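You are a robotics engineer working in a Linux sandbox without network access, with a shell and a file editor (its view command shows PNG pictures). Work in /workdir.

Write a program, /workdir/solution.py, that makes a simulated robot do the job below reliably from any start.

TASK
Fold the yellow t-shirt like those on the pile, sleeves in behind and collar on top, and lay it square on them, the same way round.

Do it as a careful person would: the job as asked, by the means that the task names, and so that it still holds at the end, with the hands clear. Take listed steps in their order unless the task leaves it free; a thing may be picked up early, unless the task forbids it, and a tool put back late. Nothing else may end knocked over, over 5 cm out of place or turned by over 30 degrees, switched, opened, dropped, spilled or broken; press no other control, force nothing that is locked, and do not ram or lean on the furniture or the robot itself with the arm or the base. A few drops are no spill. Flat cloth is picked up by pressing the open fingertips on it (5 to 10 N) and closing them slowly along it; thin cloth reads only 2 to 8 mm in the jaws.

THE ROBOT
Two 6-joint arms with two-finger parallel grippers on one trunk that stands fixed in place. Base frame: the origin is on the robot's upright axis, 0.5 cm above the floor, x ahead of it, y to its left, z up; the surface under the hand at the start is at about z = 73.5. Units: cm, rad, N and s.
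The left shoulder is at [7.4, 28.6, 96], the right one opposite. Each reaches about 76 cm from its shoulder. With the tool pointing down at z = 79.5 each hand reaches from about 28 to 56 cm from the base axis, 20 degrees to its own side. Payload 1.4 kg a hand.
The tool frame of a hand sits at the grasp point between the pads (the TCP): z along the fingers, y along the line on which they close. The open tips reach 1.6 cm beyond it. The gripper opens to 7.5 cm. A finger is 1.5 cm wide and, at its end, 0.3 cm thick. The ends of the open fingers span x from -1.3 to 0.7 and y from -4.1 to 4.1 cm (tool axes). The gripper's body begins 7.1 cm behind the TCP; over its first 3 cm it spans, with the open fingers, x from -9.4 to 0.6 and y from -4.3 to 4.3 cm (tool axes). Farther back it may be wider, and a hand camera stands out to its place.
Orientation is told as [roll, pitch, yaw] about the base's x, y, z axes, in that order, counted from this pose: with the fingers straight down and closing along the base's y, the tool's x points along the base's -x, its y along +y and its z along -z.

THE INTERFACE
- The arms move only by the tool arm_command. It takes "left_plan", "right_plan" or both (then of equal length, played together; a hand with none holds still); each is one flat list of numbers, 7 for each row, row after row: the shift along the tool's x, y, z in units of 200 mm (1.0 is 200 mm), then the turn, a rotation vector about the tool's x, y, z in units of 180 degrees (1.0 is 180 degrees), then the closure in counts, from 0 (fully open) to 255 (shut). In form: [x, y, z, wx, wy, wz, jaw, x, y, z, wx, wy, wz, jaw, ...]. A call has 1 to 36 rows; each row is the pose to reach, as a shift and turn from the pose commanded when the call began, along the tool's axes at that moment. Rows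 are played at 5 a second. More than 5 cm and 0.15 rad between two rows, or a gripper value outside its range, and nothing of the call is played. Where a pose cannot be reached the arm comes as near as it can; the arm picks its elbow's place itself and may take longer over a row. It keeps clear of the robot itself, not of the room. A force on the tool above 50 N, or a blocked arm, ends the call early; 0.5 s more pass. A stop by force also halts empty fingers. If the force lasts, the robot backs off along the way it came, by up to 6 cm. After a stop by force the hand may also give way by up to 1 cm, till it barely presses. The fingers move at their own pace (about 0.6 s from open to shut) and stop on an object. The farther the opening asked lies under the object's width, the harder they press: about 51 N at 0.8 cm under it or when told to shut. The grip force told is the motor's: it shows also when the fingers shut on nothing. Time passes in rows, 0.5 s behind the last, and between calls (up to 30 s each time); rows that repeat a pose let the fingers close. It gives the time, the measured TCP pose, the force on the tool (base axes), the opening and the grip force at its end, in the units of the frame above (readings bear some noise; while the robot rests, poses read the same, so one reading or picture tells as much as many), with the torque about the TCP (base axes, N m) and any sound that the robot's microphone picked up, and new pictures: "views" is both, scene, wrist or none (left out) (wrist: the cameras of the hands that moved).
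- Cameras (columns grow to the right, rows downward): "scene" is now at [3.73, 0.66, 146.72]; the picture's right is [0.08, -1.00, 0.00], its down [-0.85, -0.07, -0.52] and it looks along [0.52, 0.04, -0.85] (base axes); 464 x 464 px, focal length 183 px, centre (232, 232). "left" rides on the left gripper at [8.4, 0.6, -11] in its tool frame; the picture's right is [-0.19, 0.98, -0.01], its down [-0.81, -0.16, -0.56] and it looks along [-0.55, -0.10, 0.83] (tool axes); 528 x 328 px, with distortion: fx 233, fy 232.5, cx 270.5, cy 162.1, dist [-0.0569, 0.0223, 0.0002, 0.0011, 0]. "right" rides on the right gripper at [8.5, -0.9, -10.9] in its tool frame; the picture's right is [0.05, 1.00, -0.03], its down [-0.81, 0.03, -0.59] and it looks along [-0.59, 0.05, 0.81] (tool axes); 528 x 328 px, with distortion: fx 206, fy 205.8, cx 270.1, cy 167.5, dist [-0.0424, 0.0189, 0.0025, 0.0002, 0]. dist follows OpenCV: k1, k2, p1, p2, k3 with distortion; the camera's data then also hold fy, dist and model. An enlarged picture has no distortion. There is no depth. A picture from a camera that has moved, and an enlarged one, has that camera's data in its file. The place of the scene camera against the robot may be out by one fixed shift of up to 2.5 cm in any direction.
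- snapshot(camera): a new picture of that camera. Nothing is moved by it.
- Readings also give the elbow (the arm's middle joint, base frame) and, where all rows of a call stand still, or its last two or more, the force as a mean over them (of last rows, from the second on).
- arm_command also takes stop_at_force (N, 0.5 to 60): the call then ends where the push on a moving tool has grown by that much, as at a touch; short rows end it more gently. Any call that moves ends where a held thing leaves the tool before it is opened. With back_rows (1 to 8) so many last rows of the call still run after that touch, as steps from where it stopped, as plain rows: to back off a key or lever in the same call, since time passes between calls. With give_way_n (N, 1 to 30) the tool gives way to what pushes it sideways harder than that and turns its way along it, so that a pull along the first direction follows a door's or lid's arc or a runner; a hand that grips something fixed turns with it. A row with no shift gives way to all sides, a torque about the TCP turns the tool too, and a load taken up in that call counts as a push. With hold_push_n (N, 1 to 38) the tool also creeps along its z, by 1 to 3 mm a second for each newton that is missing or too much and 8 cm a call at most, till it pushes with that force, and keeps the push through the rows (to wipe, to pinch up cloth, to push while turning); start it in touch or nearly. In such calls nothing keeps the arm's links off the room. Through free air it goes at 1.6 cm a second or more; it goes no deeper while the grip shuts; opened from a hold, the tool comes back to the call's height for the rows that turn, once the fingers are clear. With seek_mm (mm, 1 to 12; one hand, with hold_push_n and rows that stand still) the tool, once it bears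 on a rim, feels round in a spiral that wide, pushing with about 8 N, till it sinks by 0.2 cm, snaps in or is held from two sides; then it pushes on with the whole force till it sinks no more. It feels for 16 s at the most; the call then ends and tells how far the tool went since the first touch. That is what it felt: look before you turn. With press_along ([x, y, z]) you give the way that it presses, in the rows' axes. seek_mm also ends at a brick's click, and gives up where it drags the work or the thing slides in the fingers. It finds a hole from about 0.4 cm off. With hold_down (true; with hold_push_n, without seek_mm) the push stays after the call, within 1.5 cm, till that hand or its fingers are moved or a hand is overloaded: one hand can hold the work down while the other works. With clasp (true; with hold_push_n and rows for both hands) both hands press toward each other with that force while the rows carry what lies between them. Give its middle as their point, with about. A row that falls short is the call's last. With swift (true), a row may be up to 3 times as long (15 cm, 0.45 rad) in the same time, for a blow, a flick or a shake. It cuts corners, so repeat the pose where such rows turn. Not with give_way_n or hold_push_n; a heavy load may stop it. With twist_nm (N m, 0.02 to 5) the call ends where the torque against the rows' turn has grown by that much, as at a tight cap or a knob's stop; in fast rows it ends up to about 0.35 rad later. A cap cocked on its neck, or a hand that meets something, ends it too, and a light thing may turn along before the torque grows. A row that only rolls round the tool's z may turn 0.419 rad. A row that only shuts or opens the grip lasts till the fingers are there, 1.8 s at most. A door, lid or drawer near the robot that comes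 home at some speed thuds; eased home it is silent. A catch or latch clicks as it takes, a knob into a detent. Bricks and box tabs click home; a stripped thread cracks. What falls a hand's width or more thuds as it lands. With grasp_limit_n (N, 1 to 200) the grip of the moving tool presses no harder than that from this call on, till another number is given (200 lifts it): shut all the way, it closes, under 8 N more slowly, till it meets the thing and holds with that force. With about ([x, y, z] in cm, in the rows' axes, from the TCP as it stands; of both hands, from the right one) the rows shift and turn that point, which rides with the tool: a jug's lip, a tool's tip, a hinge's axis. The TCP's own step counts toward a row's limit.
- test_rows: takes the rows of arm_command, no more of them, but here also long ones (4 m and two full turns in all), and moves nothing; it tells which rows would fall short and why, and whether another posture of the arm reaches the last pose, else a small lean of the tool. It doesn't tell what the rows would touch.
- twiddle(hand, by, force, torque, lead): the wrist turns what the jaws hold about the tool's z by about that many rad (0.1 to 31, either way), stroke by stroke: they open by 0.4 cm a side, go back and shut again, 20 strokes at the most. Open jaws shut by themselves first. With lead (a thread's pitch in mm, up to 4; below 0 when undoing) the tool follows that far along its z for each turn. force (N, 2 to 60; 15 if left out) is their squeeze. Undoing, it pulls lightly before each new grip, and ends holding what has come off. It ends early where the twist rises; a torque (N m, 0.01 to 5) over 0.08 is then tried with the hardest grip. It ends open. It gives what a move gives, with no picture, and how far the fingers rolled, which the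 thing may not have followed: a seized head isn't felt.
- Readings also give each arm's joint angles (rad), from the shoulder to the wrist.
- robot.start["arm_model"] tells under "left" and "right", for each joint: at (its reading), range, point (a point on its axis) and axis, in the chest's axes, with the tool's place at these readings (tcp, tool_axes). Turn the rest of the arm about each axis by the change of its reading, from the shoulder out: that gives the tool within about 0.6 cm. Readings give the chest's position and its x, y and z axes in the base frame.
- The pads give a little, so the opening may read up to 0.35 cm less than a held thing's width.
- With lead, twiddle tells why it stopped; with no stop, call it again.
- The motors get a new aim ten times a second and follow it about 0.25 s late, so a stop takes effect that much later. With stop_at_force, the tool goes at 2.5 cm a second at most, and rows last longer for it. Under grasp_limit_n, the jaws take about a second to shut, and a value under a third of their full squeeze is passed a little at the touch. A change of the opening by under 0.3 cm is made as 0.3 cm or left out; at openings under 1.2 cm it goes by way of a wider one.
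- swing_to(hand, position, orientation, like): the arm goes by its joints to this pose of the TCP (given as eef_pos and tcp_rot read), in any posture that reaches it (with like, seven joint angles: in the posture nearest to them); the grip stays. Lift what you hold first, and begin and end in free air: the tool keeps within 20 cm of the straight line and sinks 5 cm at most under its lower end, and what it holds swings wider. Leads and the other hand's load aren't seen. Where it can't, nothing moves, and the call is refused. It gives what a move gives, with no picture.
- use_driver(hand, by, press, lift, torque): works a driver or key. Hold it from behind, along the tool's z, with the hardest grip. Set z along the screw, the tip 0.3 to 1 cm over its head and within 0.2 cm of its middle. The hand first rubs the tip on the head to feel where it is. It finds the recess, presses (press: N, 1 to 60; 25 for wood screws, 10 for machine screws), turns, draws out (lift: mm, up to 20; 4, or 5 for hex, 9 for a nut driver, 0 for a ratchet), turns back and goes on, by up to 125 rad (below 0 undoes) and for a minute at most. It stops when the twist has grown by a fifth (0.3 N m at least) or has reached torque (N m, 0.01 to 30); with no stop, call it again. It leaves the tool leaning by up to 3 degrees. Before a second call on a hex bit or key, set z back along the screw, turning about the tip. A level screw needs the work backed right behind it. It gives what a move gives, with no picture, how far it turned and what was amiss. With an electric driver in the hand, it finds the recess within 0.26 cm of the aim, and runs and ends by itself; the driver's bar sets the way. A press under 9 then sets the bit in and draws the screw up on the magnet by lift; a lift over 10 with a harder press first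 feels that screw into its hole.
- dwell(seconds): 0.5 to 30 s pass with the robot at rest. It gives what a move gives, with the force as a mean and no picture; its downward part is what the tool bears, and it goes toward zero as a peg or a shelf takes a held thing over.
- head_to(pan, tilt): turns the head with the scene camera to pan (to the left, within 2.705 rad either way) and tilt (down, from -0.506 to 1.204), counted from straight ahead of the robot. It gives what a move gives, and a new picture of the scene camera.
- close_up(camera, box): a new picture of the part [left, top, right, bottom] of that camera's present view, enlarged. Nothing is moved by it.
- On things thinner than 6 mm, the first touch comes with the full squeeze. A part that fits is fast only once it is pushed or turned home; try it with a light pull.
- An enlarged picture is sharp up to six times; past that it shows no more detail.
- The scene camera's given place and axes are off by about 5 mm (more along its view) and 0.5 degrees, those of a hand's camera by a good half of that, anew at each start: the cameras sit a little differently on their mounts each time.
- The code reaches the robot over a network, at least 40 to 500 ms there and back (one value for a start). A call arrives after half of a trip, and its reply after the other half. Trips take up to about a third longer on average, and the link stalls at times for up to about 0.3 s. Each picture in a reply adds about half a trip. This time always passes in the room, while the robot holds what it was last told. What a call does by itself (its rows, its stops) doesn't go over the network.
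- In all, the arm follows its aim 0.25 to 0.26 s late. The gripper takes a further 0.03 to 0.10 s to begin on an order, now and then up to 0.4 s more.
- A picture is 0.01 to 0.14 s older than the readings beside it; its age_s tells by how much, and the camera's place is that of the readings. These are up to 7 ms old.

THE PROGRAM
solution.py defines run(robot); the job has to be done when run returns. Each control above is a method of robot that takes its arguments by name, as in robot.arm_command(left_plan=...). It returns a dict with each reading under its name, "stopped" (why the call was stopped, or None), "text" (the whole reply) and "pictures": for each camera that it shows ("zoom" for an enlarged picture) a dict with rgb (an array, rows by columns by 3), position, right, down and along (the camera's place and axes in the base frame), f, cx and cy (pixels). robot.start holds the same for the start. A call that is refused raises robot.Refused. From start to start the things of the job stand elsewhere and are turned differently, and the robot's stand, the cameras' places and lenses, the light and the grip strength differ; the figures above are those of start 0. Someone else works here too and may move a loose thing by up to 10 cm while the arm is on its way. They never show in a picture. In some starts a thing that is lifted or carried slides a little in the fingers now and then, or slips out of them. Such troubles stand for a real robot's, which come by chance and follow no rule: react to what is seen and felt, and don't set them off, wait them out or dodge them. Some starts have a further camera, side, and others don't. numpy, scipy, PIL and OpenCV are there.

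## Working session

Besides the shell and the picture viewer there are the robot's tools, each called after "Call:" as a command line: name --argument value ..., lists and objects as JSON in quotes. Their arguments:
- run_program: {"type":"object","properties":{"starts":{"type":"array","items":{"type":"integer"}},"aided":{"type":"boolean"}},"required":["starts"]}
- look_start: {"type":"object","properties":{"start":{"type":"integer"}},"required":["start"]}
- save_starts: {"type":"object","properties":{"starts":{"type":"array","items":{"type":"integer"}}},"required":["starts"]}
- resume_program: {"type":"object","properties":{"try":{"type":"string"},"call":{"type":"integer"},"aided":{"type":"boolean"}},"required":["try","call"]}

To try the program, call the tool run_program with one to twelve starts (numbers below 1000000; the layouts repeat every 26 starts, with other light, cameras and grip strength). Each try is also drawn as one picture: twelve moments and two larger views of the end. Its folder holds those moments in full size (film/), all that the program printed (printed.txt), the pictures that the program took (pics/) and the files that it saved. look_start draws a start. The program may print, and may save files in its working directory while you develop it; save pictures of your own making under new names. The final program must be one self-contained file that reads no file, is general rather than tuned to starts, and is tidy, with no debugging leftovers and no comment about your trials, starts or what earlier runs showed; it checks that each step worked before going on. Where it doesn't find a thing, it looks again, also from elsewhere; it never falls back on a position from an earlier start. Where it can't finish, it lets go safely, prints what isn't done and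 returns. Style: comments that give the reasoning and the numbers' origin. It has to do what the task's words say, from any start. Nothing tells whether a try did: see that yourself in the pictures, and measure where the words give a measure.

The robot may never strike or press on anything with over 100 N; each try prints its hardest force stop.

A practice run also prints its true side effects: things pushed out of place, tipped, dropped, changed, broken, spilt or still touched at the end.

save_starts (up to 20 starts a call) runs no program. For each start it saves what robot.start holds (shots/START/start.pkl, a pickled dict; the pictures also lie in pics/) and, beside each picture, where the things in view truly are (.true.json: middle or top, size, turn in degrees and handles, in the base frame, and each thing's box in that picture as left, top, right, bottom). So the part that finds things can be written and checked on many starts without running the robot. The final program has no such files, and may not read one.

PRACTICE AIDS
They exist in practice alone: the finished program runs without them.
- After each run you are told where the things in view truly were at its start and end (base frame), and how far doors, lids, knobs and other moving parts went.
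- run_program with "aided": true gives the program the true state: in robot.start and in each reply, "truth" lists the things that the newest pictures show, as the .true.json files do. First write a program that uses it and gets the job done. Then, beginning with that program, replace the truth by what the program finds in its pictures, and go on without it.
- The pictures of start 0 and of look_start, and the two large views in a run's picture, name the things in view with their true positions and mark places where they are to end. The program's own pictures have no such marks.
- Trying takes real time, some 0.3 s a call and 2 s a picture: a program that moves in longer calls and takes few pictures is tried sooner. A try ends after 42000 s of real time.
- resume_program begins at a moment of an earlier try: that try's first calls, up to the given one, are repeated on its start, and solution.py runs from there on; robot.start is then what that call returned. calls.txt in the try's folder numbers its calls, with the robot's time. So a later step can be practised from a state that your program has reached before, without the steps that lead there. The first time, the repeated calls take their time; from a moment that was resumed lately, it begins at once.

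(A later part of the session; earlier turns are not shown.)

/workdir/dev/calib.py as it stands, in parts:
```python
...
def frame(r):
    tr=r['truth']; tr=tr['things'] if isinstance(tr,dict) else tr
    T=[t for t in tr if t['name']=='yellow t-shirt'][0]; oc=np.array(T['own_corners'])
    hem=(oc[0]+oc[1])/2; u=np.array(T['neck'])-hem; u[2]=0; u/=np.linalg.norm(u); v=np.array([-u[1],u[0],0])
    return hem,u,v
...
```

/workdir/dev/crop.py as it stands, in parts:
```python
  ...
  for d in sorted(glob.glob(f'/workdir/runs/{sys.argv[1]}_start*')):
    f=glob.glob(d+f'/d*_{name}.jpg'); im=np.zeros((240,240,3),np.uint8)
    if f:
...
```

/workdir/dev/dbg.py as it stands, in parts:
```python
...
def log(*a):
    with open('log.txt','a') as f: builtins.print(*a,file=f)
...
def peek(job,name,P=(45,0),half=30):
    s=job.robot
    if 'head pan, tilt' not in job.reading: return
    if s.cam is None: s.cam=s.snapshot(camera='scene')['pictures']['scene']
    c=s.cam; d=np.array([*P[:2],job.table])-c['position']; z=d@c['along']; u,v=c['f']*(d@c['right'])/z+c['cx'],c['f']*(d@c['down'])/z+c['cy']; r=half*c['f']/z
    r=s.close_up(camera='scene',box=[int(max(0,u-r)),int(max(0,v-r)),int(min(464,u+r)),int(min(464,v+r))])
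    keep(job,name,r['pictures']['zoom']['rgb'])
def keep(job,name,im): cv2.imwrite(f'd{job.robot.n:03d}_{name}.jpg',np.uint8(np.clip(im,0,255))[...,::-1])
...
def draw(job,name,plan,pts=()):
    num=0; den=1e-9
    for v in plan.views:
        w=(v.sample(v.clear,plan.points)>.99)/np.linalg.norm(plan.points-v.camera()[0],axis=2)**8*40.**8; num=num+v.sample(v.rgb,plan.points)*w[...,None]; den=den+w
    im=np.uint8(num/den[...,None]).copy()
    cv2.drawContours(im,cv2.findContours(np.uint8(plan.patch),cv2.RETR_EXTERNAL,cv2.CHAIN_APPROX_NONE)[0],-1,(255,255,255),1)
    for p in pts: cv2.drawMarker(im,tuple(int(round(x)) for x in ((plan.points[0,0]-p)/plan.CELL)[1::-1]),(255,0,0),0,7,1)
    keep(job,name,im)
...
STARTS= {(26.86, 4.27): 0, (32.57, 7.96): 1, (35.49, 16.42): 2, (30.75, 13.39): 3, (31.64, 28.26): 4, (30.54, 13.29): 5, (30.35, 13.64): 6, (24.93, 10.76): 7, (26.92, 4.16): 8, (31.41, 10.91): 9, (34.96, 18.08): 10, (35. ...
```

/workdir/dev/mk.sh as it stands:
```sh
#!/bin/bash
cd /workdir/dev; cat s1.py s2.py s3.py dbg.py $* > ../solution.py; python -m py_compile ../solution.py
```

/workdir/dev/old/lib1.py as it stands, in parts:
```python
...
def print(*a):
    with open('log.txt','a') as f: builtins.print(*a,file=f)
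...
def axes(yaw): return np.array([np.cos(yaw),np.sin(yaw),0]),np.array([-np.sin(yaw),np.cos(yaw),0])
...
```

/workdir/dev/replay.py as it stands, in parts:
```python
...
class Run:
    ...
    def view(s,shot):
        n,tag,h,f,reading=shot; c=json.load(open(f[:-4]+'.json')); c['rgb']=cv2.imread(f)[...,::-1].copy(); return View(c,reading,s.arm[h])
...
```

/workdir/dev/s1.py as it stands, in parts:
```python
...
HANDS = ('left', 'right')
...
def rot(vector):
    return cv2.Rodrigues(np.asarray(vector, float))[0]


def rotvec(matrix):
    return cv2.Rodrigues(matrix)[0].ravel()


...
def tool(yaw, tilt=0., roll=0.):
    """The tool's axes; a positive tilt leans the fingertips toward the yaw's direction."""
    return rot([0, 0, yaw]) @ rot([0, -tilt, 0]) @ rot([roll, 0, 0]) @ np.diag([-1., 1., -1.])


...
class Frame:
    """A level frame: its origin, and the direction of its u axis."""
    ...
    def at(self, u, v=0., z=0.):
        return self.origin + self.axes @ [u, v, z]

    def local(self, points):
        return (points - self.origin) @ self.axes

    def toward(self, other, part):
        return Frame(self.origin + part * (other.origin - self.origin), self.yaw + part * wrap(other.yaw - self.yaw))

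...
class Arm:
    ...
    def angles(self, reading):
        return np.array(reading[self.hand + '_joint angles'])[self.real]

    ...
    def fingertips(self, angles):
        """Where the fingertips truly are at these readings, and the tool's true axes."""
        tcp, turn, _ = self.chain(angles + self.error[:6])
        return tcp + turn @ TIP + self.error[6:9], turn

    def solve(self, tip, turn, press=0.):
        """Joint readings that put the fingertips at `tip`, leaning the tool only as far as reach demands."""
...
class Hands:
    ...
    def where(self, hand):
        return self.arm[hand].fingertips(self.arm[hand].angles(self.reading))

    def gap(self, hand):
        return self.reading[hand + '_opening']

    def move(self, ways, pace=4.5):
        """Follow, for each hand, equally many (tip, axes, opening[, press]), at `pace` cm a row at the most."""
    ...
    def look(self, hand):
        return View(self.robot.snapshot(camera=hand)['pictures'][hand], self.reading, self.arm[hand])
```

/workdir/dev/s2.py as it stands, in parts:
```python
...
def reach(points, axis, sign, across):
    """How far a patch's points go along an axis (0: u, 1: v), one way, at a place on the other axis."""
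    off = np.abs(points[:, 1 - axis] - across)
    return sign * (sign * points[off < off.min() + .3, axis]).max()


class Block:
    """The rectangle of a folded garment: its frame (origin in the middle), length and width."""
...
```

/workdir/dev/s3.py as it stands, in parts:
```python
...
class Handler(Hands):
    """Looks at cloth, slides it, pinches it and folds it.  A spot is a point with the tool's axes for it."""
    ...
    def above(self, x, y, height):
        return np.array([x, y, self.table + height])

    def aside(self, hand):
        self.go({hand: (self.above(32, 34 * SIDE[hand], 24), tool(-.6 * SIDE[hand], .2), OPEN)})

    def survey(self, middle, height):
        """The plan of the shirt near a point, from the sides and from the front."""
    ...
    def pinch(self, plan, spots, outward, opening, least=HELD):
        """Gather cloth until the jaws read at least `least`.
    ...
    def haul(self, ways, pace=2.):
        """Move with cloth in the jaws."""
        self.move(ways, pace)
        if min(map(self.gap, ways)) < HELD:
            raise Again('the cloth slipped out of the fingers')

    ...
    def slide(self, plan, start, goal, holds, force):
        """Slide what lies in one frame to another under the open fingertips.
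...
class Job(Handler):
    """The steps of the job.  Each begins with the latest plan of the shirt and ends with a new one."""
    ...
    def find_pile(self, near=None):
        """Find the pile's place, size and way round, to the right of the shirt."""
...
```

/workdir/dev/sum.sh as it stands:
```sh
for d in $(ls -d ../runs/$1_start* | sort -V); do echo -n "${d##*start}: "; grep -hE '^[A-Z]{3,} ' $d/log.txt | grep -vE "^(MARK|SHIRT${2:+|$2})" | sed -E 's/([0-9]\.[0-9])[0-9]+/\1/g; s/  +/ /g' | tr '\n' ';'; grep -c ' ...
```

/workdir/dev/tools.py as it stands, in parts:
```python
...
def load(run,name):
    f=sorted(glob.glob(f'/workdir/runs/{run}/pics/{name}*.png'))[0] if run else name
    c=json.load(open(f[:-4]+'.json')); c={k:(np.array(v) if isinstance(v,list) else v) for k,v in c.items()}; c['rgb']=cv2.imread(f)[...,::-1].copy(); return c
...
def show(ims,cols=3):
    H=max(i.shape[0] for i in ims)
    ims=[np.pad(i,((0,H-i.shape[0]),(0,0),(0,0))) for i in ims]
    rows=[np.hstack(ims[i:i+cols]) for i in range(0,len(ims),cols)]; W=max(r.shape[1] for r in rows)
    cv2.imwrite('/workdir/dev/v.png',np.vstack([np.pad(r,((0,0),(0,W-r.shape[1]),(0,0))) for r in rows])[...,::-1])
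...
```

View /workdir/dev/v.png

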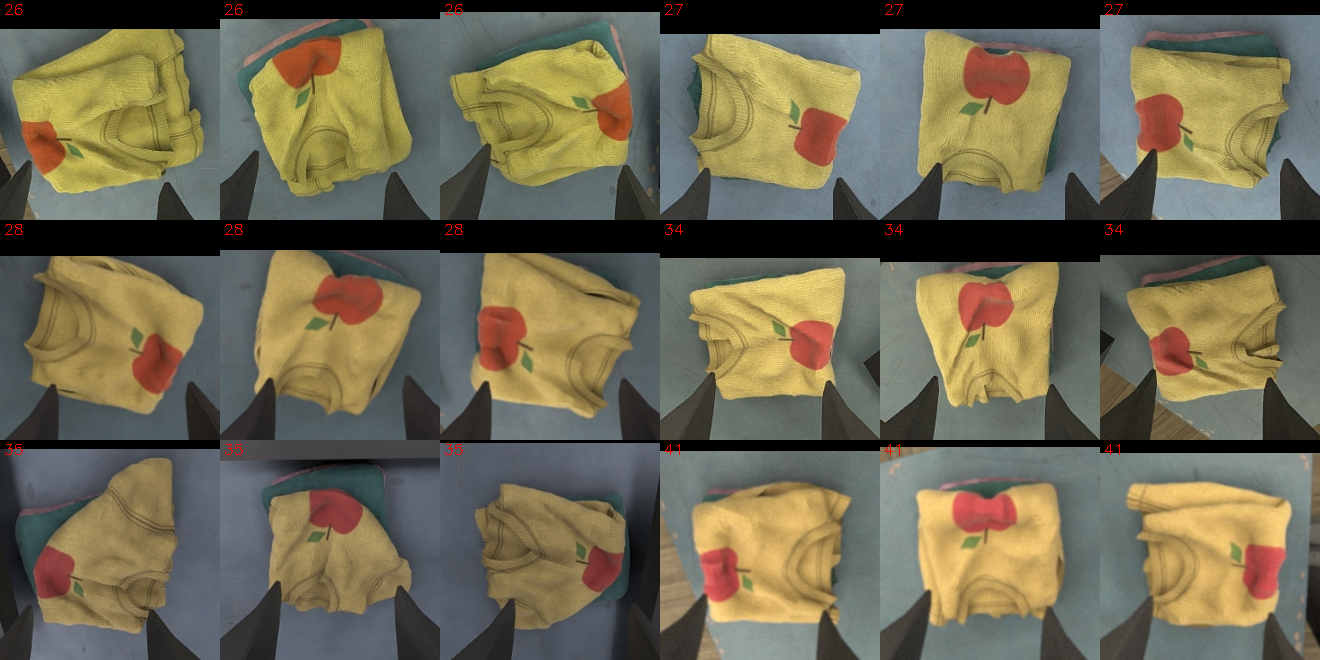

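```bash
cd /workdir/dev; python - <<E
from replay import *
ims=[]
exec([l for l in open('dbg.py') if l.startswith('STARTS')][0])
for s in (26,27,28,29,34,35,41,42,48,50): print(s, STARTS.get(tuple(Run(f'020_start{s}').start['left_eef_pos'][:2]),-1),end='; ')
for s in (26,35,42):
    r=Run(f'020_start{s}')
    n=pickle.load(open(r.d+'mark_bundle.pkl','rb'))['n']
    im=cv2.imread(glob.glob(r.d+'d*_strip2.jpg')[0])[80:400,130:350,::-1]; ims.append(cv2.resize(im,(165,240)))
    for k in ('over_left','bundlez'):
        f=glob.glob(r.d+f'd*_{k}.jpg')[0]; im=cv2.imread(f)[...,::-1]; ims.append(cv2.resize(im,(int(240*im.shape[1]/im.shape[0]),240)))
    sh=[x for x in r.shots if x[0]>n and 'set_down' in x[1] or x[0]>n and 'check' in x[1]]
    sh=[x for x in r.shots if x[0]>n][3:]
    for x in (sh[0],sh[2]): ims.append(r.view(x).rgb[:240,130:410].copy())
show(ims,5)
E
```

```text
26 -1; 27 -1; 28 -1; 29 -1; 34 -1; 35 -1; 41 -1; 42 -1; 48 -1; 50 -1; 
```

View /workdir/dev/v.png

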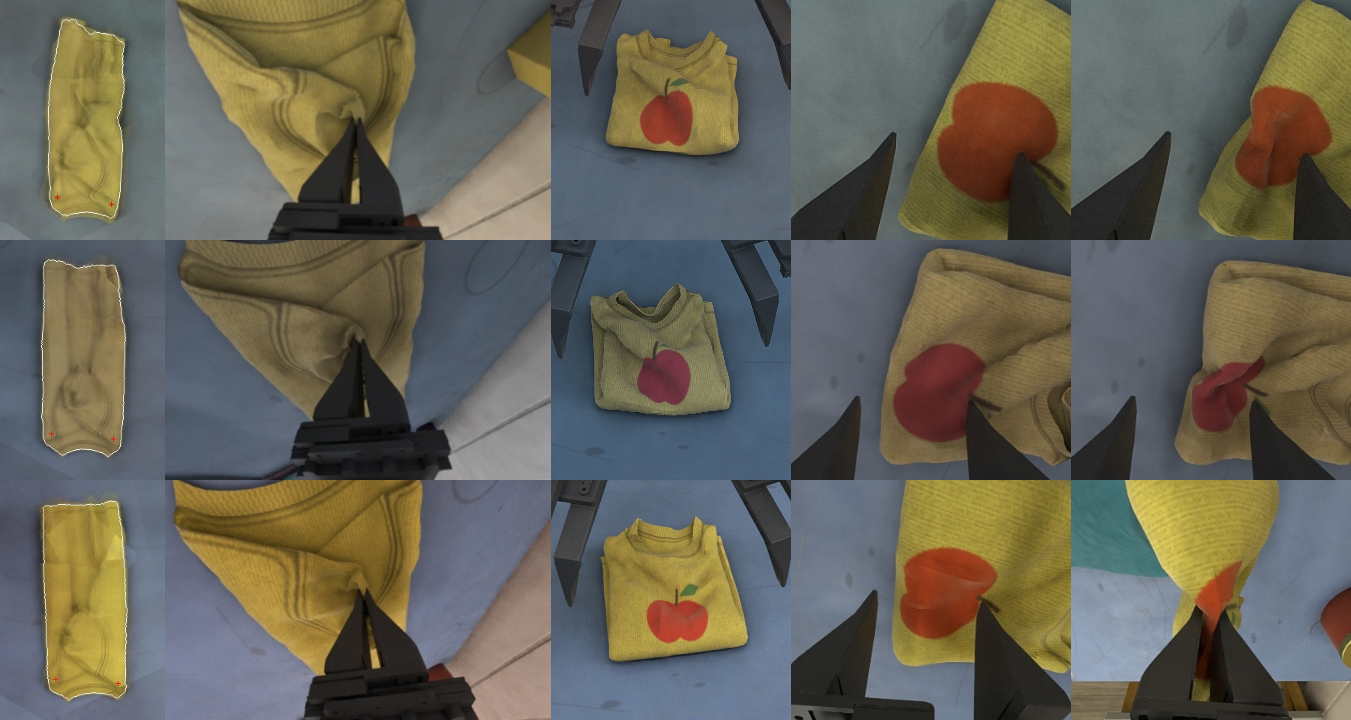

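```bash
cd /workdir/dev; for s in 35 42; do sed -n '/MARK strip2/,/MARK bundle/p' ../runs/020_start$s/log.txt | grep -E 'pinch|haul|fold_over' | cut -c1-220; done; python - <<E
import json,glob
t=json.load(open(sorted(glob.glob('/workdir/shots/0/pics/*scene*.true.json'))[0]))
for x in t['things']:
    if 'shirt' in str(x): print(x)
E
```

```text
118 pinch/set_down [589s t=172.2]  |l [28.6  4.4  4.3] lean25 lev1 F[ 0.8 -0.5  0.2] o4.52 |r [27.7 -8.2  4. ] lean26 lev-0 F[0.  1.6 1.1] o4.52 
123 pinch/set_down [603s t=175.1]  |l [28.5  4.5  0.9] lean25 lev1 F[-0.6  0.   7.4] o4.49 |r [26.9 -8.7  0.5] lean25 lev0 F[ 0.2 -1.7  7.2] o4.49 
124 fold_in_half/pinch [635s t=177.7]  |l [29.9  4.4  0.9] lean25 lev-1 F[-2.4  0.6  9.4] o0.49 |r [28.5 -8.6  0.4] lean25 lev1 F[-3.2 -1.1 11.2] o0.26 
125 fold_over/haul [690s t=183.4]  |l [60.5  5.6  4.8] lean31 lev18 F[ 2.  -0.9  1.4] o0.43 |r [60.3 -8.1  4.9] lean32 lev-18 F[1.6 0.3 0.8] o0.23 
128 fold_in_half/fold_over [716s t=186.1]  |l [64.4  6.6 10.2] lean32 lev20 F[-0.5 -0.1 -1.4] o2.54 |r [64.2 -8.7 10.7] lean31 lev-18 F[ 0.1  0.5 -0.7] o2.54 
118 pinch/set_down [552s t=191.1]  |l [27.8  3.3  4.1] lean26 lev0 F[ 0.4 -0.6  0.8] o4.53 |r [26.7 -9.2  4. ] lean26 lev-0 F[0.2 1.  2. ] o4.5 
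123 pinch/set_down [566s t=195.3]  |l [27.1  3.7  0.8] lean25 lev0 F[ 0.   1.8 10.8] o4.53 |r [26.6 -9.   1.2] lean26 lev-1 F[-0.9 -0.8 10.1] o4.46 
124 fold_in_half/pinch [593s t=197.6]  |l [28.6  3.8  0.8] lean25 lev-0 F[-2.7  1.7  9.9] o0.47 |r [27.9 -9.1  1.2] lean26 lev1 F[-1.7 -0.8  9.5] o0.43 
125 fold_over/haul [661s t=203.8]  |l [59.9  5.6  4.6] lean31 lev18 F[ 0.1 -1.3  1.5] o0.25 |r [60.3 -8.2  4.3] lean31 lev-18 F[-4.  -1.1  0.7] o0.4 
128 fold_in_half/fold_over [701s t=207.2]  |l [64.2  6.7  9.9] lean32 lev19 F[-0.6  0.  -0.4] o2.45 |r [64.9 -8.7 10.7] lean31 lev-18 F[ 2.5  0.8 -0.3] o2.48 
{'name': 'yellow t-shirt', 'centre': [49.4, -4.1, 73.7], 'corners': [[28.6, -18.7, 73.7], [59.1, -27.3, 73.8], [60.0, 18.7, 73.8], [29.2, 11.4, 73.6]], 'top_z': 74.3, 'own_corners': [[29.2, 11.4, 73.6], [28.6, -18.7, 73.7], [59.1, -27.3, 73.8], [60.0, 18.7, 73.8]], 'lies_open': 1.0, 'neck': [67.4, -4.4, 73.6], 'box': [200, 198, 295, 275]}
{'name': 'folded teal t-shirt', 'centre': [29.6, -41.2, 76.4], 'corners': [[20.2, -48.3, 76.1], [37.7, -49.4, 77.0], [36.6, -32.7, 77.0], [19.3, -35.4, 76.4]], 'top_z': 77.4, 'box': [315, 252, 371, 301]}
{'name': 'folded pink t-shirt', 'centre': [29.0, -40.7, 74.4], 'corners': [[19.2, -47.3, 74.2], [36.6, -49.1, 75.2], [36.3, -32.6, 75.1], [19.0, -34.4, 74.5]], 'top_z': 75.4, 'box': [313, 261, 364, 304]}
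```

```bash
cd /workdir/dev; python - <<E
from replay import *
ims=[]
for s in (26,27,28,29,34,35,41,42,48,50):
    f=glob.glob(f'/workdir/runs/020_start{s}/d*_bundlez.jpg')[0]; im=cv2.imread(f)[...,::-1]; h=im.shape[0]; im=im[int(.08*h):int(.82*h),int(.14*h):int(.88*h)]; im=cv2.resize(im,(260,260),interpolation=cv2.INTER_AREA); cv2.putText(im,str(s),(3,14),0,.5,(255,0,0),1); ims.append(im)
show(ims,5)
E
```

```text
(no output)
```

View /workdir/dev/v.png

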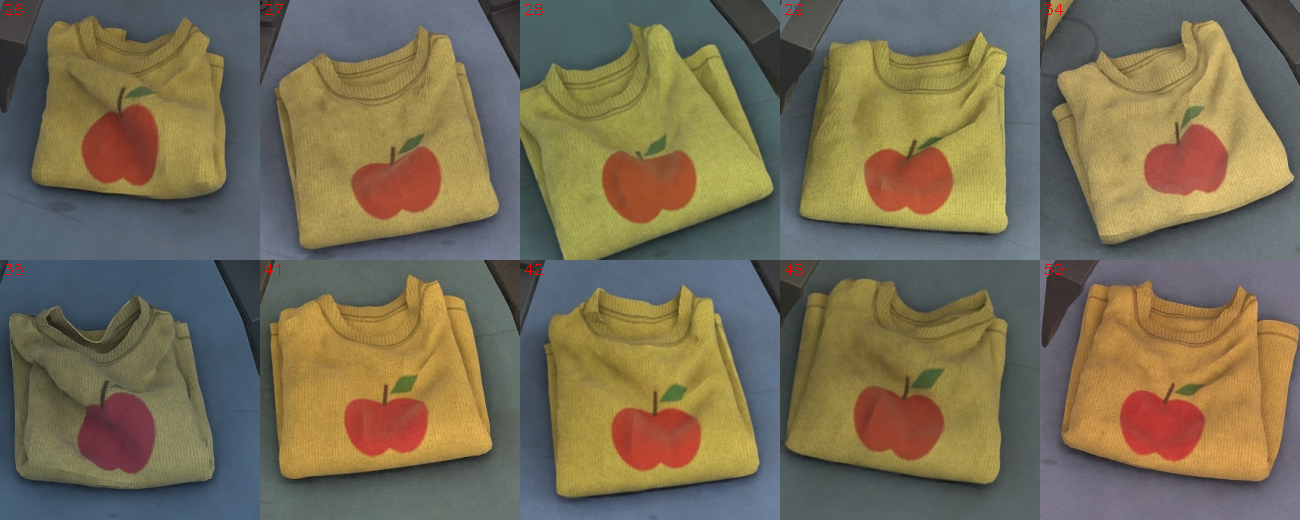

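```bash
cd /workdir/dev; python - <<E
from replay import *
for s in (26,27,28,29,34,35,41,42,48,50):
    r=Run(f'020_start{s}'); a=r.arm['right']; a.margin=a.MARGIN; o=[]
    for x in (60,63,65):
      for yaw,t in ((1.57,0),(1.57,.3),(-1.57,0),(-1.57,-.3)):
        a.guess=a.angles(r.start).copy(); a.guess[5]=-1 if yaw>0 else 1
        try:
            for _ in range(3): q=a.solve(np.array([x,-1,r.table+.5]),tool(yaw,t))
            p,R=a.fingertips(q); o.append(int(np.degrees(np.linalg.norm(rotvec(R.T@tool(yaw,t))))))
        except Failed: o.append(99)
    print(s,o)
print(a.range)
E
```

```text
26 [20, 12, 12, 5, 26, 18, 18, 11, 30, 22, 22, 16]
27 [21, 12, 13, 6, 26, 18, 19, 13, 31, 23, 23, 17]
28 [21, 13, 14, 7, 27, 19, 20, 14, 31, 23, 24, 19]
29 [23, 15, 15, 9, 29, 21, 21, 15, 33, 25, 26, 20]
34 [25, 16, 16, 10, 31, 23, 23, 17, 35, 27, 27, 22]
35 [21, 13, 13, 7, 27, 19, 19, 13, 31, 24, 24, 18]
41 [22, 13, 13, 7, 28, 20, 20, 14, 32, 24, 24, 18]
42 [20, 12, 12, 6, 26, 18, 18, 13, 30, 23, 23, 17]
48 [21, 13, 13, 6, 27, 19, 19, 13, 31, 23, 23, 17]
50 [21, 13, 13, 7, 27, 19, 19, 13, 32, 24, 24, 18]
[[-2.58  3.02]
 [-1.54  2.06]
 [ 0.03  3.05]
 [-1.54  1.54]
 [ 0.03  3.11]
 [-2.06  2.06]]
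```

```bash
cd /workdir/dev; cp s3.py old/s3_020.py; cat > x2.py <<'E'

def truth_log(job,name):
    t=job.robot.snapshot(camera='right').get('truth')
    if t: pickle.dump(t,open(f'truth_{name}.pkl','wb'))
_fo=Handler.fold_over
def fo(self,spots,ends,heights):
    if heights['left']==11: heights=dict.fromkeys(HANDS,[5,8,15][VAR%3])
    _fo(self,spots,ends,heights)
Handler.fold_over=fo
def lay_on_pile(self):
    truth_log(self,'bundle')
    bundle = Block(self.plan, self.shirt.yaw - np.pi)
    goal=Frame(self.above(42,-4,1),0)
    self.aside('left')
    self.slide(self.plan,bundle.frame,goal,{'right':((-5,0,0),0,0,0)},4)
    self.plan=self.survey(goal.origin,1)
    peek(self, 'slidz', goal.origin, 16); draw(self, 'slid', self.plan); truth_log(self,'slid')
    self.find_pile(self.pile.frame.origin)
    bundle = Block(self.plan, 0)
    log('BUNDLE', bundle.length, bundle.width, np.degrees(bundle.frame.yaw))
    here, there = bundle.frame, self.pile.frame
    grip = reach(bundle.points, 0, 1, 0) - [3.2, 5][VAR % 2]
    hang = grip+bundle.length/2
    yaw = here.yaw + (np.pi / 2 if there.yaw < -.2 else -np.pi / 2)
    self.pinch(self.plan, {'right': (here.at(grip), tool(yaw))}, here.u, 6.8, least=.1)
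    log('GRIP', here.local(self.where('right')[0]) - [grip, 0, 0], int(100 * self.gap('right')))
    held = here.axes.T @ self.where('right')[1]
    def pose(frame, back, z, gap=0):
        tip = frame.at(grip - back, 0, z)
        lean = np.clip((24 - tip[0]) / 14, 0, .45)
        return tip, rot([0, lean, 0]) @ frame.axes @ held, gap
    self.haul({'right': [pose(here, *point) for point in ((0, 3), (3, .6 * hang), (3, hang + 5))]})
    peek(self,'hang',here.at(14),22)
    self.haul({'right': [pose(here.toward(there, part), 3 + (hang-3) * part, hang + 5 - 2 * part) for part in np.linspace(.2, 1, 5)]}, 2.5)
    self.robot.dwell(seconds=.5)
    arc = [(hang, hang + 1)] + [(hang * (1 - np.sin(a)), 2 + (hang - 3) * np.cos(a)) for a in np.linspace(0.15, np.pi / 2, 7)]
    self.haul({'right': [pose(there, *point) for point in arc]}, 1.5)
    keep(self, 'down', self.look('right').rgb)
    self.move({'right': [pose(there, *point) for point in ((-1.2, 2, 3), (-2.6, 2.3, 5), (-3, 4, 5), (-3, 10, 5))]}, 2)
Job.lay_on_pile=lay_on_pile
_cr=Job.check_result
def check_result(self):
    try: _cr(self)
    finally: truth_log(self,'placed')
Job.check_result=check_result
E
./mk.sh x2.py
```

```text
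(no output)
```

Call:
run_program --starts '[0,1,2,3,4,5,6,7,11,14,15,16]' --aided true

```text
start 0: the program ran to its end; ended at 288 s after 179 calls; force stops 0; side effects: none; picture: runs/021_start0/film.png
truly, at the start (base frame, cm): yellow t-shirt middle [49.4, -4.1, 73.7], its own corners (two of the hem, then the upper outer ends) [[29.2, 11.4, 73.6], [28.6, -18.7, 73.7], [59.1, -27.3, 73.8], [60.0, 18.7, 73.8]], the middle of its top edge [67.4, -4.4, 73.6], 100% lying open; folded teal t-shirt middle [29.6, -41.2, 76.4]; folded pink t-shirt middle [29.0, -40.7, 74.4]
truly, at the end (base frame, cm): yellow t-shirt middle [26.6, -36.7, 78.1], its own corners (two of the hem, then the upper outer ends) [[36.6, -35.0, 77.6], [38.9, -44.7, 79.9], [27.8, -30.4, 77.4], [20.0, -31.8, 75.1]], the middle of its top edge [21.5, -25.6, 73.6], 33% lying open; folded teal t-shirt middle [29.6, -41.3, 76.3]; folded pink t-shirt middle [29.0, -40.7, 74.4]; table bell middle [50.6, -66.4, 78.4], turned 57.0 degrees
EXC Failed('the shirt lies on the pile, but is out by 3.9 cm in size and 5.9 cm at an edge')

start 1: the program ran to its end; ended at 315 s after 180 calls; force stops 0; side effects: none; picture: runs/021_start1/film.png
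truly, at the start (base frame, cm): yellow t-shirt middle [45.6, -3.5, 73.3], its own corners (two of the hem, then the upper outer ends) [[27.1, 13.9, 73.3], [23.5, -16.0, 73.3], [52.9, -27.6, 73.4], [58.4, 18.1, 73.4]], the middle of its top edge [63.5, -5.7, 73.3], 100% lying open; folded teal t-shirt middle [36.0, -47.8, 76.0]; folded pink t-shirt middle [35.7, -47.0, 74.0]
truly, at the end (base frame, cm): yellow t-shirt middle [33.5, -47.5, 78.5], its own corners (two of the hem, then the upper outer ends) [[46.0, -48.5, 79.5], [41.8, -54.6, 80.6], [33.2, -44.1, 78.3], [34.2, -51.2, 78.7]], the middle of its top edge [40.3, -51.1, 80.9], 27% lying open; folded teal t-shirt middle [36.0, -47.8, 75.9]; folded pink t-shirt middle [35.7, -47.0, 74.0]

start 2: the program ran to its end; ended at 258 s after 179 calls; force stops 0; side effects: none; picture: runs/021_start2/film.png
truly, at the start (base frame, cm): yellow t-shirt middle [47.0, -2.8, 74.0], its own corners (two of the hem, then the upper outer ends) [[29.4, 15.5, 73.9], [24.3, -14.2, 74.0], [53.1, -27.2, 74.0], [60.8, 18.2, 74.0]], the middle of its top edge [64.8, -5.8, 73.9], 100% lying open; folded teal t-shirt middle [36.2, -37.6, 76.7]; folded pink t-shirt middle [36.0, -36.8, 74.7]
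truly, at the end (base frame, cm): yellow t-shirt middle [33.2, -26.6, 77.5], its own corners (two of the hem, then the upper outer ends) [[31.5, -9.7, 74.6], [39.6, -14.8, 74.9], [37.3, -28.4, 77.3], [35.6, -23.9, 75.5]], the middle of its top edge [39.3, -40.4, 78.1], 35% lying open; folded teal t-shirt middle [36.2, -37.7, 76.6]; folded pink t-shirt middle [36.0, -36.8, 74.7]
EXC Failed('the shirt lies on the pile, but is out by 9.1 cm in size and 11.3 cm at an edge')

start 3: the program ran to its end; ended at 234 s after 179 calls; force stops 0; side effects: none; picture: runs/021_start3/film.png
truly, at the start (base frame, cm): yellow t-shirt middle [46.9, 0.1, 74.3], its own corners (two of the hem, then the upper outer ends) [[25.7, 14.1, 74.2], [27.3, -16.0, 74.3], [58.2, -22.3, 74.4], [55.8, 23.6, 74.4]], the middle of its top edge [64.9, 1.1, 74.2], 100% lying open; table bell middle [30.4, 43.4, 79.0], turned 31.0 degrees; folded teal t-shirt middle [33.7, -35.5, 77.0]; folded pink t-shirt middle [33.0, -36.0, 75.0]
truly, at the end (base frame, cm): yellow t-shirt middle [32.8, -34.5, 79.7], its own corners (two of the hem, then the upper outer ends) [[39.1, -36.2, 79.6], [38.4, -33.6, 79.2], [28.5, -34.7, 79.7], [36.4, -38.0, 81.8]], the middle of its top edge [37.8, -32.5, 82.6], 19% lying open; folded teal t-shirt middle [33.7, -35.8, 76.9]; folded pink t-shirt middle [33.0, -36.0, 74.9]; table bell middle [30.4, 43.4, 79.0], turned 31.0 degrees
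EXC Failed('the shirt lies on the pile, but is out by 4.5 cm in size and 4.6 cm at an edge')

start 4: the program ran to its end; ended at 278 s after 186 calls; force stops 0; side effects: none; picture: runs/021_start4/film.png
truly, at the start (base frame, cm): yellow t-shirt middle [48.4, 12.2, 74.0], its own corners (two of the hem, then the upper outer ends) [[27.3, 26.4, 74.0], [28.6, -3.7, 74.0], [59.5, -10.3, 74.1], [57.5, 35.7, 74.1]], the middle of its top edge [66.4, 13.0, 73.9], 100% lying open; descaler canister middle [40.7, 55.7, 79.8], turned -74.0 degrees; folded teal t-shirt middle [40.4, -29.0, 76.7]; folded pink t-shirt middle [39.5, -29.1, 74.7]
truly, at the end (base frame, cm): yellow t-shirt middle [36.4, -28.9, 80.0], its own corners (two of the hem, then the upper outer ends) [[40.1, -29.8, 79.3], [37.5, -29.8, 79.6], [33.1, -29.4, 80.9], [41.9, -31.1, 81.9]], the middle of its top edge [44.7, -26.6, 78.1], 19% lying open; folded teal t-shirt middle [40.3, -29.1, 76.6]; folded pink t-shirt middle [39.5, -29.1, 74.7]; descaler canister middle [40.7, 55.7, 79.8], turned -74.0 degrees
EXC Failed('the shirt lies on the pile, but is out by 4.0 cm in size and 3.8 cm at an edge')

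start 5: the program ran to its end; ended at 306 s after 179 calls; force stops 0; side effects: none; picture: runs/021_start5/film.png
truly, at the start (base frame, cm): yellow t-shirt middle [43.2, 2.6, 74.0], its own corners (two of the hem, then the upper outer ends) [[24.4, 19.8, 74.0], [21.2, -10.1, 74.0], [50.7, -21.4, 74.1], [55.7, 24.4, 74.1]], the middle of its top edge [61.1, 0.6, 74.0], 100% lying open; folded teal t-shirt middle [33.1, -34.7, 76.7]; folded pink t-shirt middle [32.5, -34.2, 74.7]; table bell middle [32.7, 43.9, 78.7], turned -160.0 degrees
truly, at the end (base frame, cm): yellow t-shirt middle [30.0, -32.9, 79.5], its own corners (two of the hem, then the upper outer ends) [[34.2, -32.9, 77.9], [34.0, -34.2, 78.3], [29.9, -38.1, 79.1], [33.3, -39.1, 80.3]], the middle of its top edge [38.8, -36.1, 78.0], 23% lying open; folded teal t-shirt middle [33.1, -34.8, 76.7]; folded pink t-shirt middle [32.5, -34.2, 74.7]; table bell middle [32.7, 43.9, 78.7], turned -160.0 degrees; tin pail middle [60.4, -60.2, 81.3], turned -78.0 degrees
EXC Failed('the shirt lies on the pile, but is out by 4.1 cm in size and 4.1 cm at an edge')

start 6: the program ran to its end; ended at 233 s after 179 calls; force stops 0; side effects: none; picture: runs/021_start6/film.png
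truly, at the start (base frame, cm): yellow t-shirt middle [40.0, 2.7, 75.0], its own corners (two of the hem, then the upper outer ends) [[17.9, 15.2, 75.0], [21.5, -14.7, 75.0], [52.8, -19.0, 75.1], [47.3, 26.7, 75.1]], the middle of its top edge [57.9, 4.8, 74.9], 100% lying open; folded teal t-shirt middle [33.0, -38.6, 77.7]; folded pink t-shirt middle [32.4, -38.1, 75.7]
truly, at the end (base frame, cm): yellow t-shirt middle [30.2, -35.8, 80.7], its own corners (two of the hem, then the upper outer ends) [[30.6, -34.0, 80.2], [32.2, -34.3, 80.7], [30.4, -34.5, 83.0], [32.1, -42.3, 80.3]], the middle of its top edge [38.6, -41.0, 80.4], 21% lying open; folded teal t-shirt middle [33.0, -38.7, 77.6]; folded pink t-shirt middle [32.4, -38.1, 75.7]; bluing bottle middle [43.7, -66.0, 81.8], turned 72.0 degrees; canning jar middle [62.7, -57.1, 81.1], turned -168.0 degrees; starch packet middle [68.4, 51.8, 83.8], turned -70.0 degrees
EXC Failed('the shirt lies on the pile, but is out by 3.5 cm in size and 3.1 cm at an edge')

start 7: the program ran to its end; ended at 270 s after 179 calls; force stops 0; side effects: none; picture: runs/021_start7/film.png
truly, at the start (base frame, cm): yellow t-shirt middle [44.9, 2.2, 74.8], its own corners (two of the hem, then the upper outer ends) [[20.3, 8.4, 74.8], [31.6, -19.5, 74.8], [63.0, -15.4, 74.9], [45.7, 27.3, 74.9]], the middle of its top edge [61.7, 8.9, 74.7], 100% lying open; folded teal t-shirt middle [44.0, -40.1, 77.5]; folded pink t-shirt middle [43.3, -40.6, 75.5]
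truly, at the end (base frame, cm): yellow t-shirt middle [42.2, -35.3, 79.1], its own corners (two of the hem, then the upper outer ends) [[38.4, -20.6, 75.3], [53.9, -25.3, 75.7], [51.8, -42.5, 78.6], [44.7, -32.8, 81.4]], the middle of its top edge [45.8, -38.5, 81.0], 37% lying open; folded teal t-shirt middle [43.9, -40.4, 77.6]; folded pink t-shirt middle [43.2, -40.6, 75.5]; tin pail middle [39.1, 51.4, 82.1], turned -142.0 degrees; table bell middle [77.2, -32.2, 79.5], turned 138.0 degrees; round canister middle [81.7, -49.3, 79.6], turned -118.0 degrees
EXC Failed('the shirt lies on the pile, but is out by 2.4 cm in size and 6.3 cm at an edge')

start 11: the program ran to its end; ended at 270 s after 179 calls; force stops 0; side effects: none; picture: runs/021_start11/film.png
truly, at the start (base frame, cm): yellow t-shirt middle [44.3, 5.1, 74.2], its own corners (two of the hem, then the upper outer ends) [[21.2, 15.7, 74.2], [27.3, -13.8, 74.3], [58.9, -15.4, 74.3], [49.6, 29.7, 74.3]], the middle of its top edge [62.0, 8.7, 74.2], 100% lying open; folded teal t-shirt middle [34.4, -43.3, 76.9]; folded pink t-shirt middle [34.0, -42.5, 75.0]; detergent jug middle [50.8, 54.3, 86.0], turned -97.0 degrees
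truly, at the end (base frame, cm): yellow t-shirt middle [32.0, -35.8, 78.0], its own corners (two of the hem, then the upper outer ends) [[31.5, -18.8, 74.7], [38.6, -22.9, 75.5], [33.4, -37.9, 78.1], [33.5, -46.9, 79.2]], the middle of its top edge [39.2, -47.0, 78.1], 36% lying open; folded teal t-shirt middle [34.4, -43.3, 76.9]; folded pink t-shirt middle [34.0, -42.5, 75.0]; detergent jug middle [50.8, 54.3, 86.0], turned -97.0 degrees; round canister middle [70.9, -56.6, 79.0], turned -97.0 degrees
EXC Failed('the shirt lies on the pile, but is out by 4.0 cm in size and 5.9 cm at an edge')

start 14: the program ran to its end; ended at 262 s after 179 calls; force stops 0; side effects: none; picture: runs/021_start14/film.png
truly, at the start (base frame, cm): yellow t-shirt middle [43.0, -7.6, 74.1], its own corners (two of the hem, then the upper outer ends) [[23.9, 9.1, 74.0], [21.4, -20.9, 74.1], [51.2, -31.3, 74.1], [55.0, 14.5, 74.1]], the middle of its top edge [61.0, -9.1, 74.0], 100% lying open; folded teal t-shirt middle [31.4, -48.7, 76.7]; folded pink t-shirt middle [30.6, -48.5, 74.8]; detergent jug middle [43.7, 39.9, 85.8], turned 159.0 degrees
truly, at the end (base frame, cm): yellow t-shirt middle [29.1, -43.8, 77.9], its own corners (two of the hem, then the upper outer ends) [[28.5, -28.3, 74.6], [37.1, -32.1, 75.4], [30.7, -44.2, 78.7], [21.7, -37.0, 76.7]], the middle of its top edge [32.8, -51.0, 81.0], 33% lying open; folded teal t-shirt middle [31.3, -48.8, 76.7]; detergent jug middle [43.7, 39.9, 85.8], turned 159.0 degrees; folded pink t-shirt middle [30.6, -48.5, 74.8]; table bell middle [64.2, -51.3, 78.7], turned 75.0 degrees
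EXC Failed('the shirt lies on the pile, but is out by 1.2 cm in size and 7.2 cm at an edge')

start 15: the program ran to its end; ended at 317 s after 186 calls; force stops 0; side effects: none; picture: runs/021_start15/film.png
truly, at the start (base frame, cm): yellow t-shirt middle [48.7, -4.6, 74.1], its own corners (two of the hem, then the upper outer ends) [[25.8, 6.3, 74.1], [31.5, -23.3, 74.1], [63.1, -25.2, 74.2], [54.2, 20.0, 74.2]], the middle of its top edge [66.4, -1.1, 74.0], 100% lying open; folded teal t-shirt middle [37.0, -36.8, 76.8]; folded pink t-shirt middle [36.4, -36.2, 74.8]
truly, at the end (base frame, cm): yellow t-shirt middle [30.6, -34.4, 79.1], its own corners (two of the hem, then the upper outer ends) [[36.9, -30.1, 79.5], [29.8, -31.3, 80.3], [35.0, -31.2, 83.3], [29.2, -37.6, 80.5]], the middle of its top edge [29.3, -39.3, 82.0], 23% lying open; folded teal t-shirt middle [37.0, -37.0, 76.8]; folded pink t-shirt middle [36.4, -36.3, 74.8]; table bell middle [67.9, -45.3, 78.8], turned 81.0 degrees
EXC Failed('the shirt lies on the pile, but is out by 2.8 cm in size and 5.3 cm at an edge')

start 16: the program ran to its end; ended at 311 s after 179 calls; force stops 0; side effects: none; picture: runs/021_start16/film.png
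truly, at the start (base frame, cm): yellow t-shirt middle [42.0, -5.3, 74.0], its own corners (two of the hem, then the upper outer ends) [[17.4, 1.1, 73.9], [28.5, -26.9, 74.0], [59.8, -23.0, 74.1], [42.9, 19.8, 74.1]], the middle of its top edge [58.7, 1.3, 73.9], 100% lying open; folded teal t-shirt middle [37.0, -39.3, 76.7]; folded pink t-shirt middle [36.5, -38.7, 74.7]
truly, at the end (base frame, cm): yellow t-shirt middle [34.4, -39.7, 79.8], its own corners (two of the hem, then the upper outer ends) [[44.0, -36.2, 78.7], [42.0, -45.6, 79.4], [34.1, -37.2, 79.4], [36.1, -43.1, 79.7]], the middle of its top edge [43.0, -41.0, 79.6], 20% lying open; folded teal t-shirt middle [37.0, -39.3, 76.6]; folded pink t-shirt middle [36.5, -38.7, 74.7]; starch packet middle [72.1, 43.1, 82.8], turned -129.0 degrees
EXC Failed('the shirt lies on the pile, but is out by 2.9 cm in size and 2.2 cm at an edge')
```

```bash
cd /workdir/dev; cat > z.py <<'E'
from replay import *
import sys
# z.py RUN COLS SIZE ORDERMOD name...
ims=[]; run,cols,S,mod=sys.argv[1],int(sys.argv[2]),int(sys.argv[3]),int(sys.argv[4])
ds=sorted(glob.glob(f'/workdir/runs/{run}_start*'),key=lambda d:(int(d.split('start')[-1])%mod,int(d.split('start')[-1])))
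for name in sys.argv[5:]:
  for d in ds:
    f=glob.glob(d+f'/d*_{name}.jpg'); im=np.zeros((S,S,3),np.uint8)
    if f:
        im=cv2.imread(f[0])[...,::-1]; h=im.shape[0]; im=im[int(.06*h):int(.86*h),int(.1*h):int(.9*h)]; im=cv2.resize(im,(S,S),interpolation=cv2.INTER_AREA)
    cv2.putText(im,d.split('start')[-1],(3,14),0,.5,(255,0,0),1); ims.append(im)
show(ims,cols)
E
python z.py 021 6 220 3 bundlez slidz
```

```text
(no output)
```

View /workdir/dev/v.png

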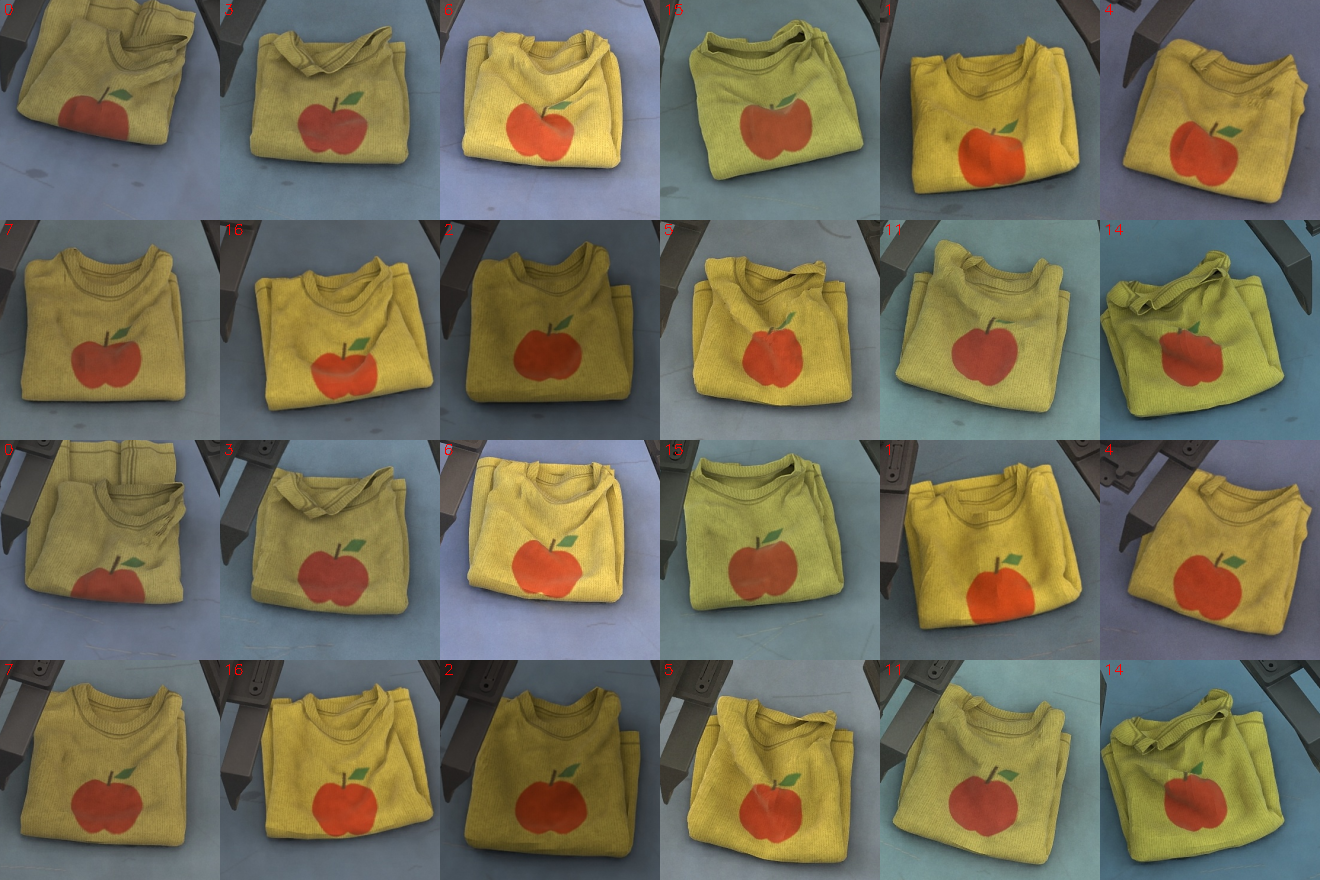

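```bash
cd /workdir/dev; sed -n '/MARK strip2/,/MARK bundle/p' ../runs/021_start0/log.txt | grep -E 'pinch|haul|fold_over' | cut -c1-220; ./sum.sh 021 'PILE|EDGES|PLACED|GRIP'; python - <<E
from replay import *
for d in sorted(glob.glob('/workdir/runs/021_start*'),key=lambda d:int(d.split('start')[-1])%3):
    t=pickle.load(open(d+'/truth_bundle.pkl','rb')); t=t if isinstance(t,list) else t['things']
    y=[x for x in t if x['name'].startswith('yellow')][0]; c=np.array(y['own_corners']); o=c[:2].mean(0); o[2]=pickle.load(open(d+'/mark_bundle.pkl','rb'))['table']
    print(d.split('start')[-1], 'hem',(c[:2]-o)[:,:2].round(1).ravel(),'slv',(c[2:]-o)[:,:2].round(1).ravel(),'neck',(y['neck']-o).round(1),'top %.1f'%(y['top_z']-o[2]),'c',(y['centre']-o).round(1), y['lies_open'])
print(y)
E
```

```text
118 pinch/set_down [712s t=186.7]  |l [29.   3.6  4.2] lean26 lev1 F[-0.3 -0.3  1.3] o4.49 |r [27.4 -7.5  4. ] lean26 lev-1 F[0.7 0.5 1. ] o4.48 
123 pinch/set_down [749s t=190.4]  |l [28.5  4.   0.9] lean25 lev0 F[-2.   1.7  7.8] o4.49 |r [27.  -7.6  0.8] lean26 lev-1 F[-0.8  0.   7.9] o4.47 
124 fold_in_half/pinch [776s t=192.6]  |l [29.7  4.   0.8] lean25 lev-1 F[-2.7  1.8  9.8] o0.24 |r [28.3 -7.8  0.8] lean26 lev1 F[-2.8 -2.1 11.1] o0.69 
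125 fold_over/haul [872s t=197.8]  |l [60.1  3.2  4.3] lean31 lev17 F[-5.2  0.7 -0.2] o0.22 |r [59.8 -8.8  4.7] lean32 lev-18 F[-1.   0.6  1.4] o0.63 
128 fo/fold_over [915s t=201.0]  |l [64.5  4.1 10.2] lean37 lev24 F[-3.2  1.  -0.2] o2.53 |r [64.3 -9.7 12. ] lean32 lev-18 F[-7.1 -2.3 -0.5] o2.53 
0: OVER 8.9;BUNDLE 21.9 17.5 -0.8;0
1: OVER 1.3;BUNDLE 18.7 18.6 -1.9;0
2: OVER 5.2;BUNDLE 19.5 17.6 -1.9;0
3: OVER 1.6;BUNDLE 18.0 17.7 1.1;0
4: RETRY {'right': 27};OVER 0.2;BUNDLE 18.8 17.9 -0.6;0
5: OVER 3.1;BUNDLE 18.2 17.2 -3.9;0
6: OVER -0.4;BUNDLE 18.2 17.5 -1.2;0
7: OVER 1.7;BUNDLE 19.5 17.8 -2.6;0
11: OVER 3.5;BUNDLE 19.6 17.5 -2.8;0
14: OVER 3.1;BUNDLE 18.3 17.4 -2.6;0
15: RETRY {'right': 0};OVER 0.1;BUNDLE 19.4 16.8 -0.0;0
16: OVER -0.1;BUNDLE 18.1 18.0 0.2;0
15 hem [ 0.5  3.2 -0.6 -3.2] slv [-9.1  6.5 -4.7 -2.6] neck [-3.8  2.5  5.7] top 7.0 c [-8.6  1.3  2.1] 0.25
6 hem [ 0.5  3.7 -0.5 -3.7] slv [-8.8  4.2 -5.9 -4.8] neck [-1.  -2.3  2.1] top 5.0 c [-8.6 -0.4  2.3] 0.26
3 hem [ 0.2  3.6 -0.2 -3.6] slv [-10.1   3.1  -5.1  -4.2] neck [-4.  -2.8  4. ] top 6.7 c [-8.5 -0.3  2.2] 0.26
0 hem [ 1.1  3.8 -1.2 -3.8] slv [-13.8   6.2 -14.   -3. ] neck [-7.9 -2.4  3.4] top 5.0 c [-12.4   1.4   1.4] 0.31
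16 hem [-0.   4.8  0.  -4.8] slv [-10.5   2.2  -7.2  -4.2] neck [-1.2 -2.2  2.2] top 6.2 c [-9.5 -0.8  1.8] 0.28
1 hem [ 1.   4.9 -1.  -4.9] slv [-11.3   3.3  -7.7  -3. ] neck [-1.6 -1.4  1.4] top 5.3 c [-10.    0.6   1.7] 0.29
7 hem [-0.2  3.8  0.2 -3.8] slv [-7.5  4.8 -3.4 -2.5] neck [ 1.8 -1.2  1.9] top 5.3 c [-8.1  0.1  2.2] 0.28
4 hem [-0.7  4.6  0.6 -4.6] slv [-12.4   5.   -5.5  -2.8] neck [-0.1  0.5  1.6] top 4.5 c [-9.2  1.8  1.9] 0.26
14 hem [ 0.4  5.5 -0.4 -5.5] slv [-0.2 -2.  -3.  -3.2] neck [-2.8  0.2  4.3] top 6.9 c [-6.6  0.3  2.1] 0.26
5 hem [ 0.3  4.  -0.3 -4. ] slv [-6.7 -4.8 -3.6 -3.7] neck [-0.2 -1.3  4.3] top 5.0 c [-7.3 -0.7  2.1] 0.26
11 hem [-0.1  4.3  0.2 -4.3] slv [-3.9 -2.1 -2.8 -3.6] neck [ 2.8 -0.7  1. ] top 5.0 c [-6.9  0.3  2.2] 0.28
2 hem [ 0.6  4.4 -0.5 -4.4] slv [-2.7  2.6 -5.1 -3.4] neck [ 3.1 -1.   1.1] top 5.2 c [-7.3 -0.4  2.1] 0.29
{'name': 'yellow t-shirt', 'centre': [54.5, -1.7, 75.1], 'corners': [[46.1, -10.2, 75.2], [65.4, -7.6, 76.0], [63.6, 6.8, 75.8], [45.5, 6.9, 74.8]], 'top_z': 78.2, 'own_corners': [[62.4, 3.2, 74.7], [61.3, -5.7, 74.7], [59.1, 1.3, 74.3], [56.7, -4.7, 75.9]], 'lies_open': 0.29, 'neck': [64.9, -2.2, 74.1]}
```

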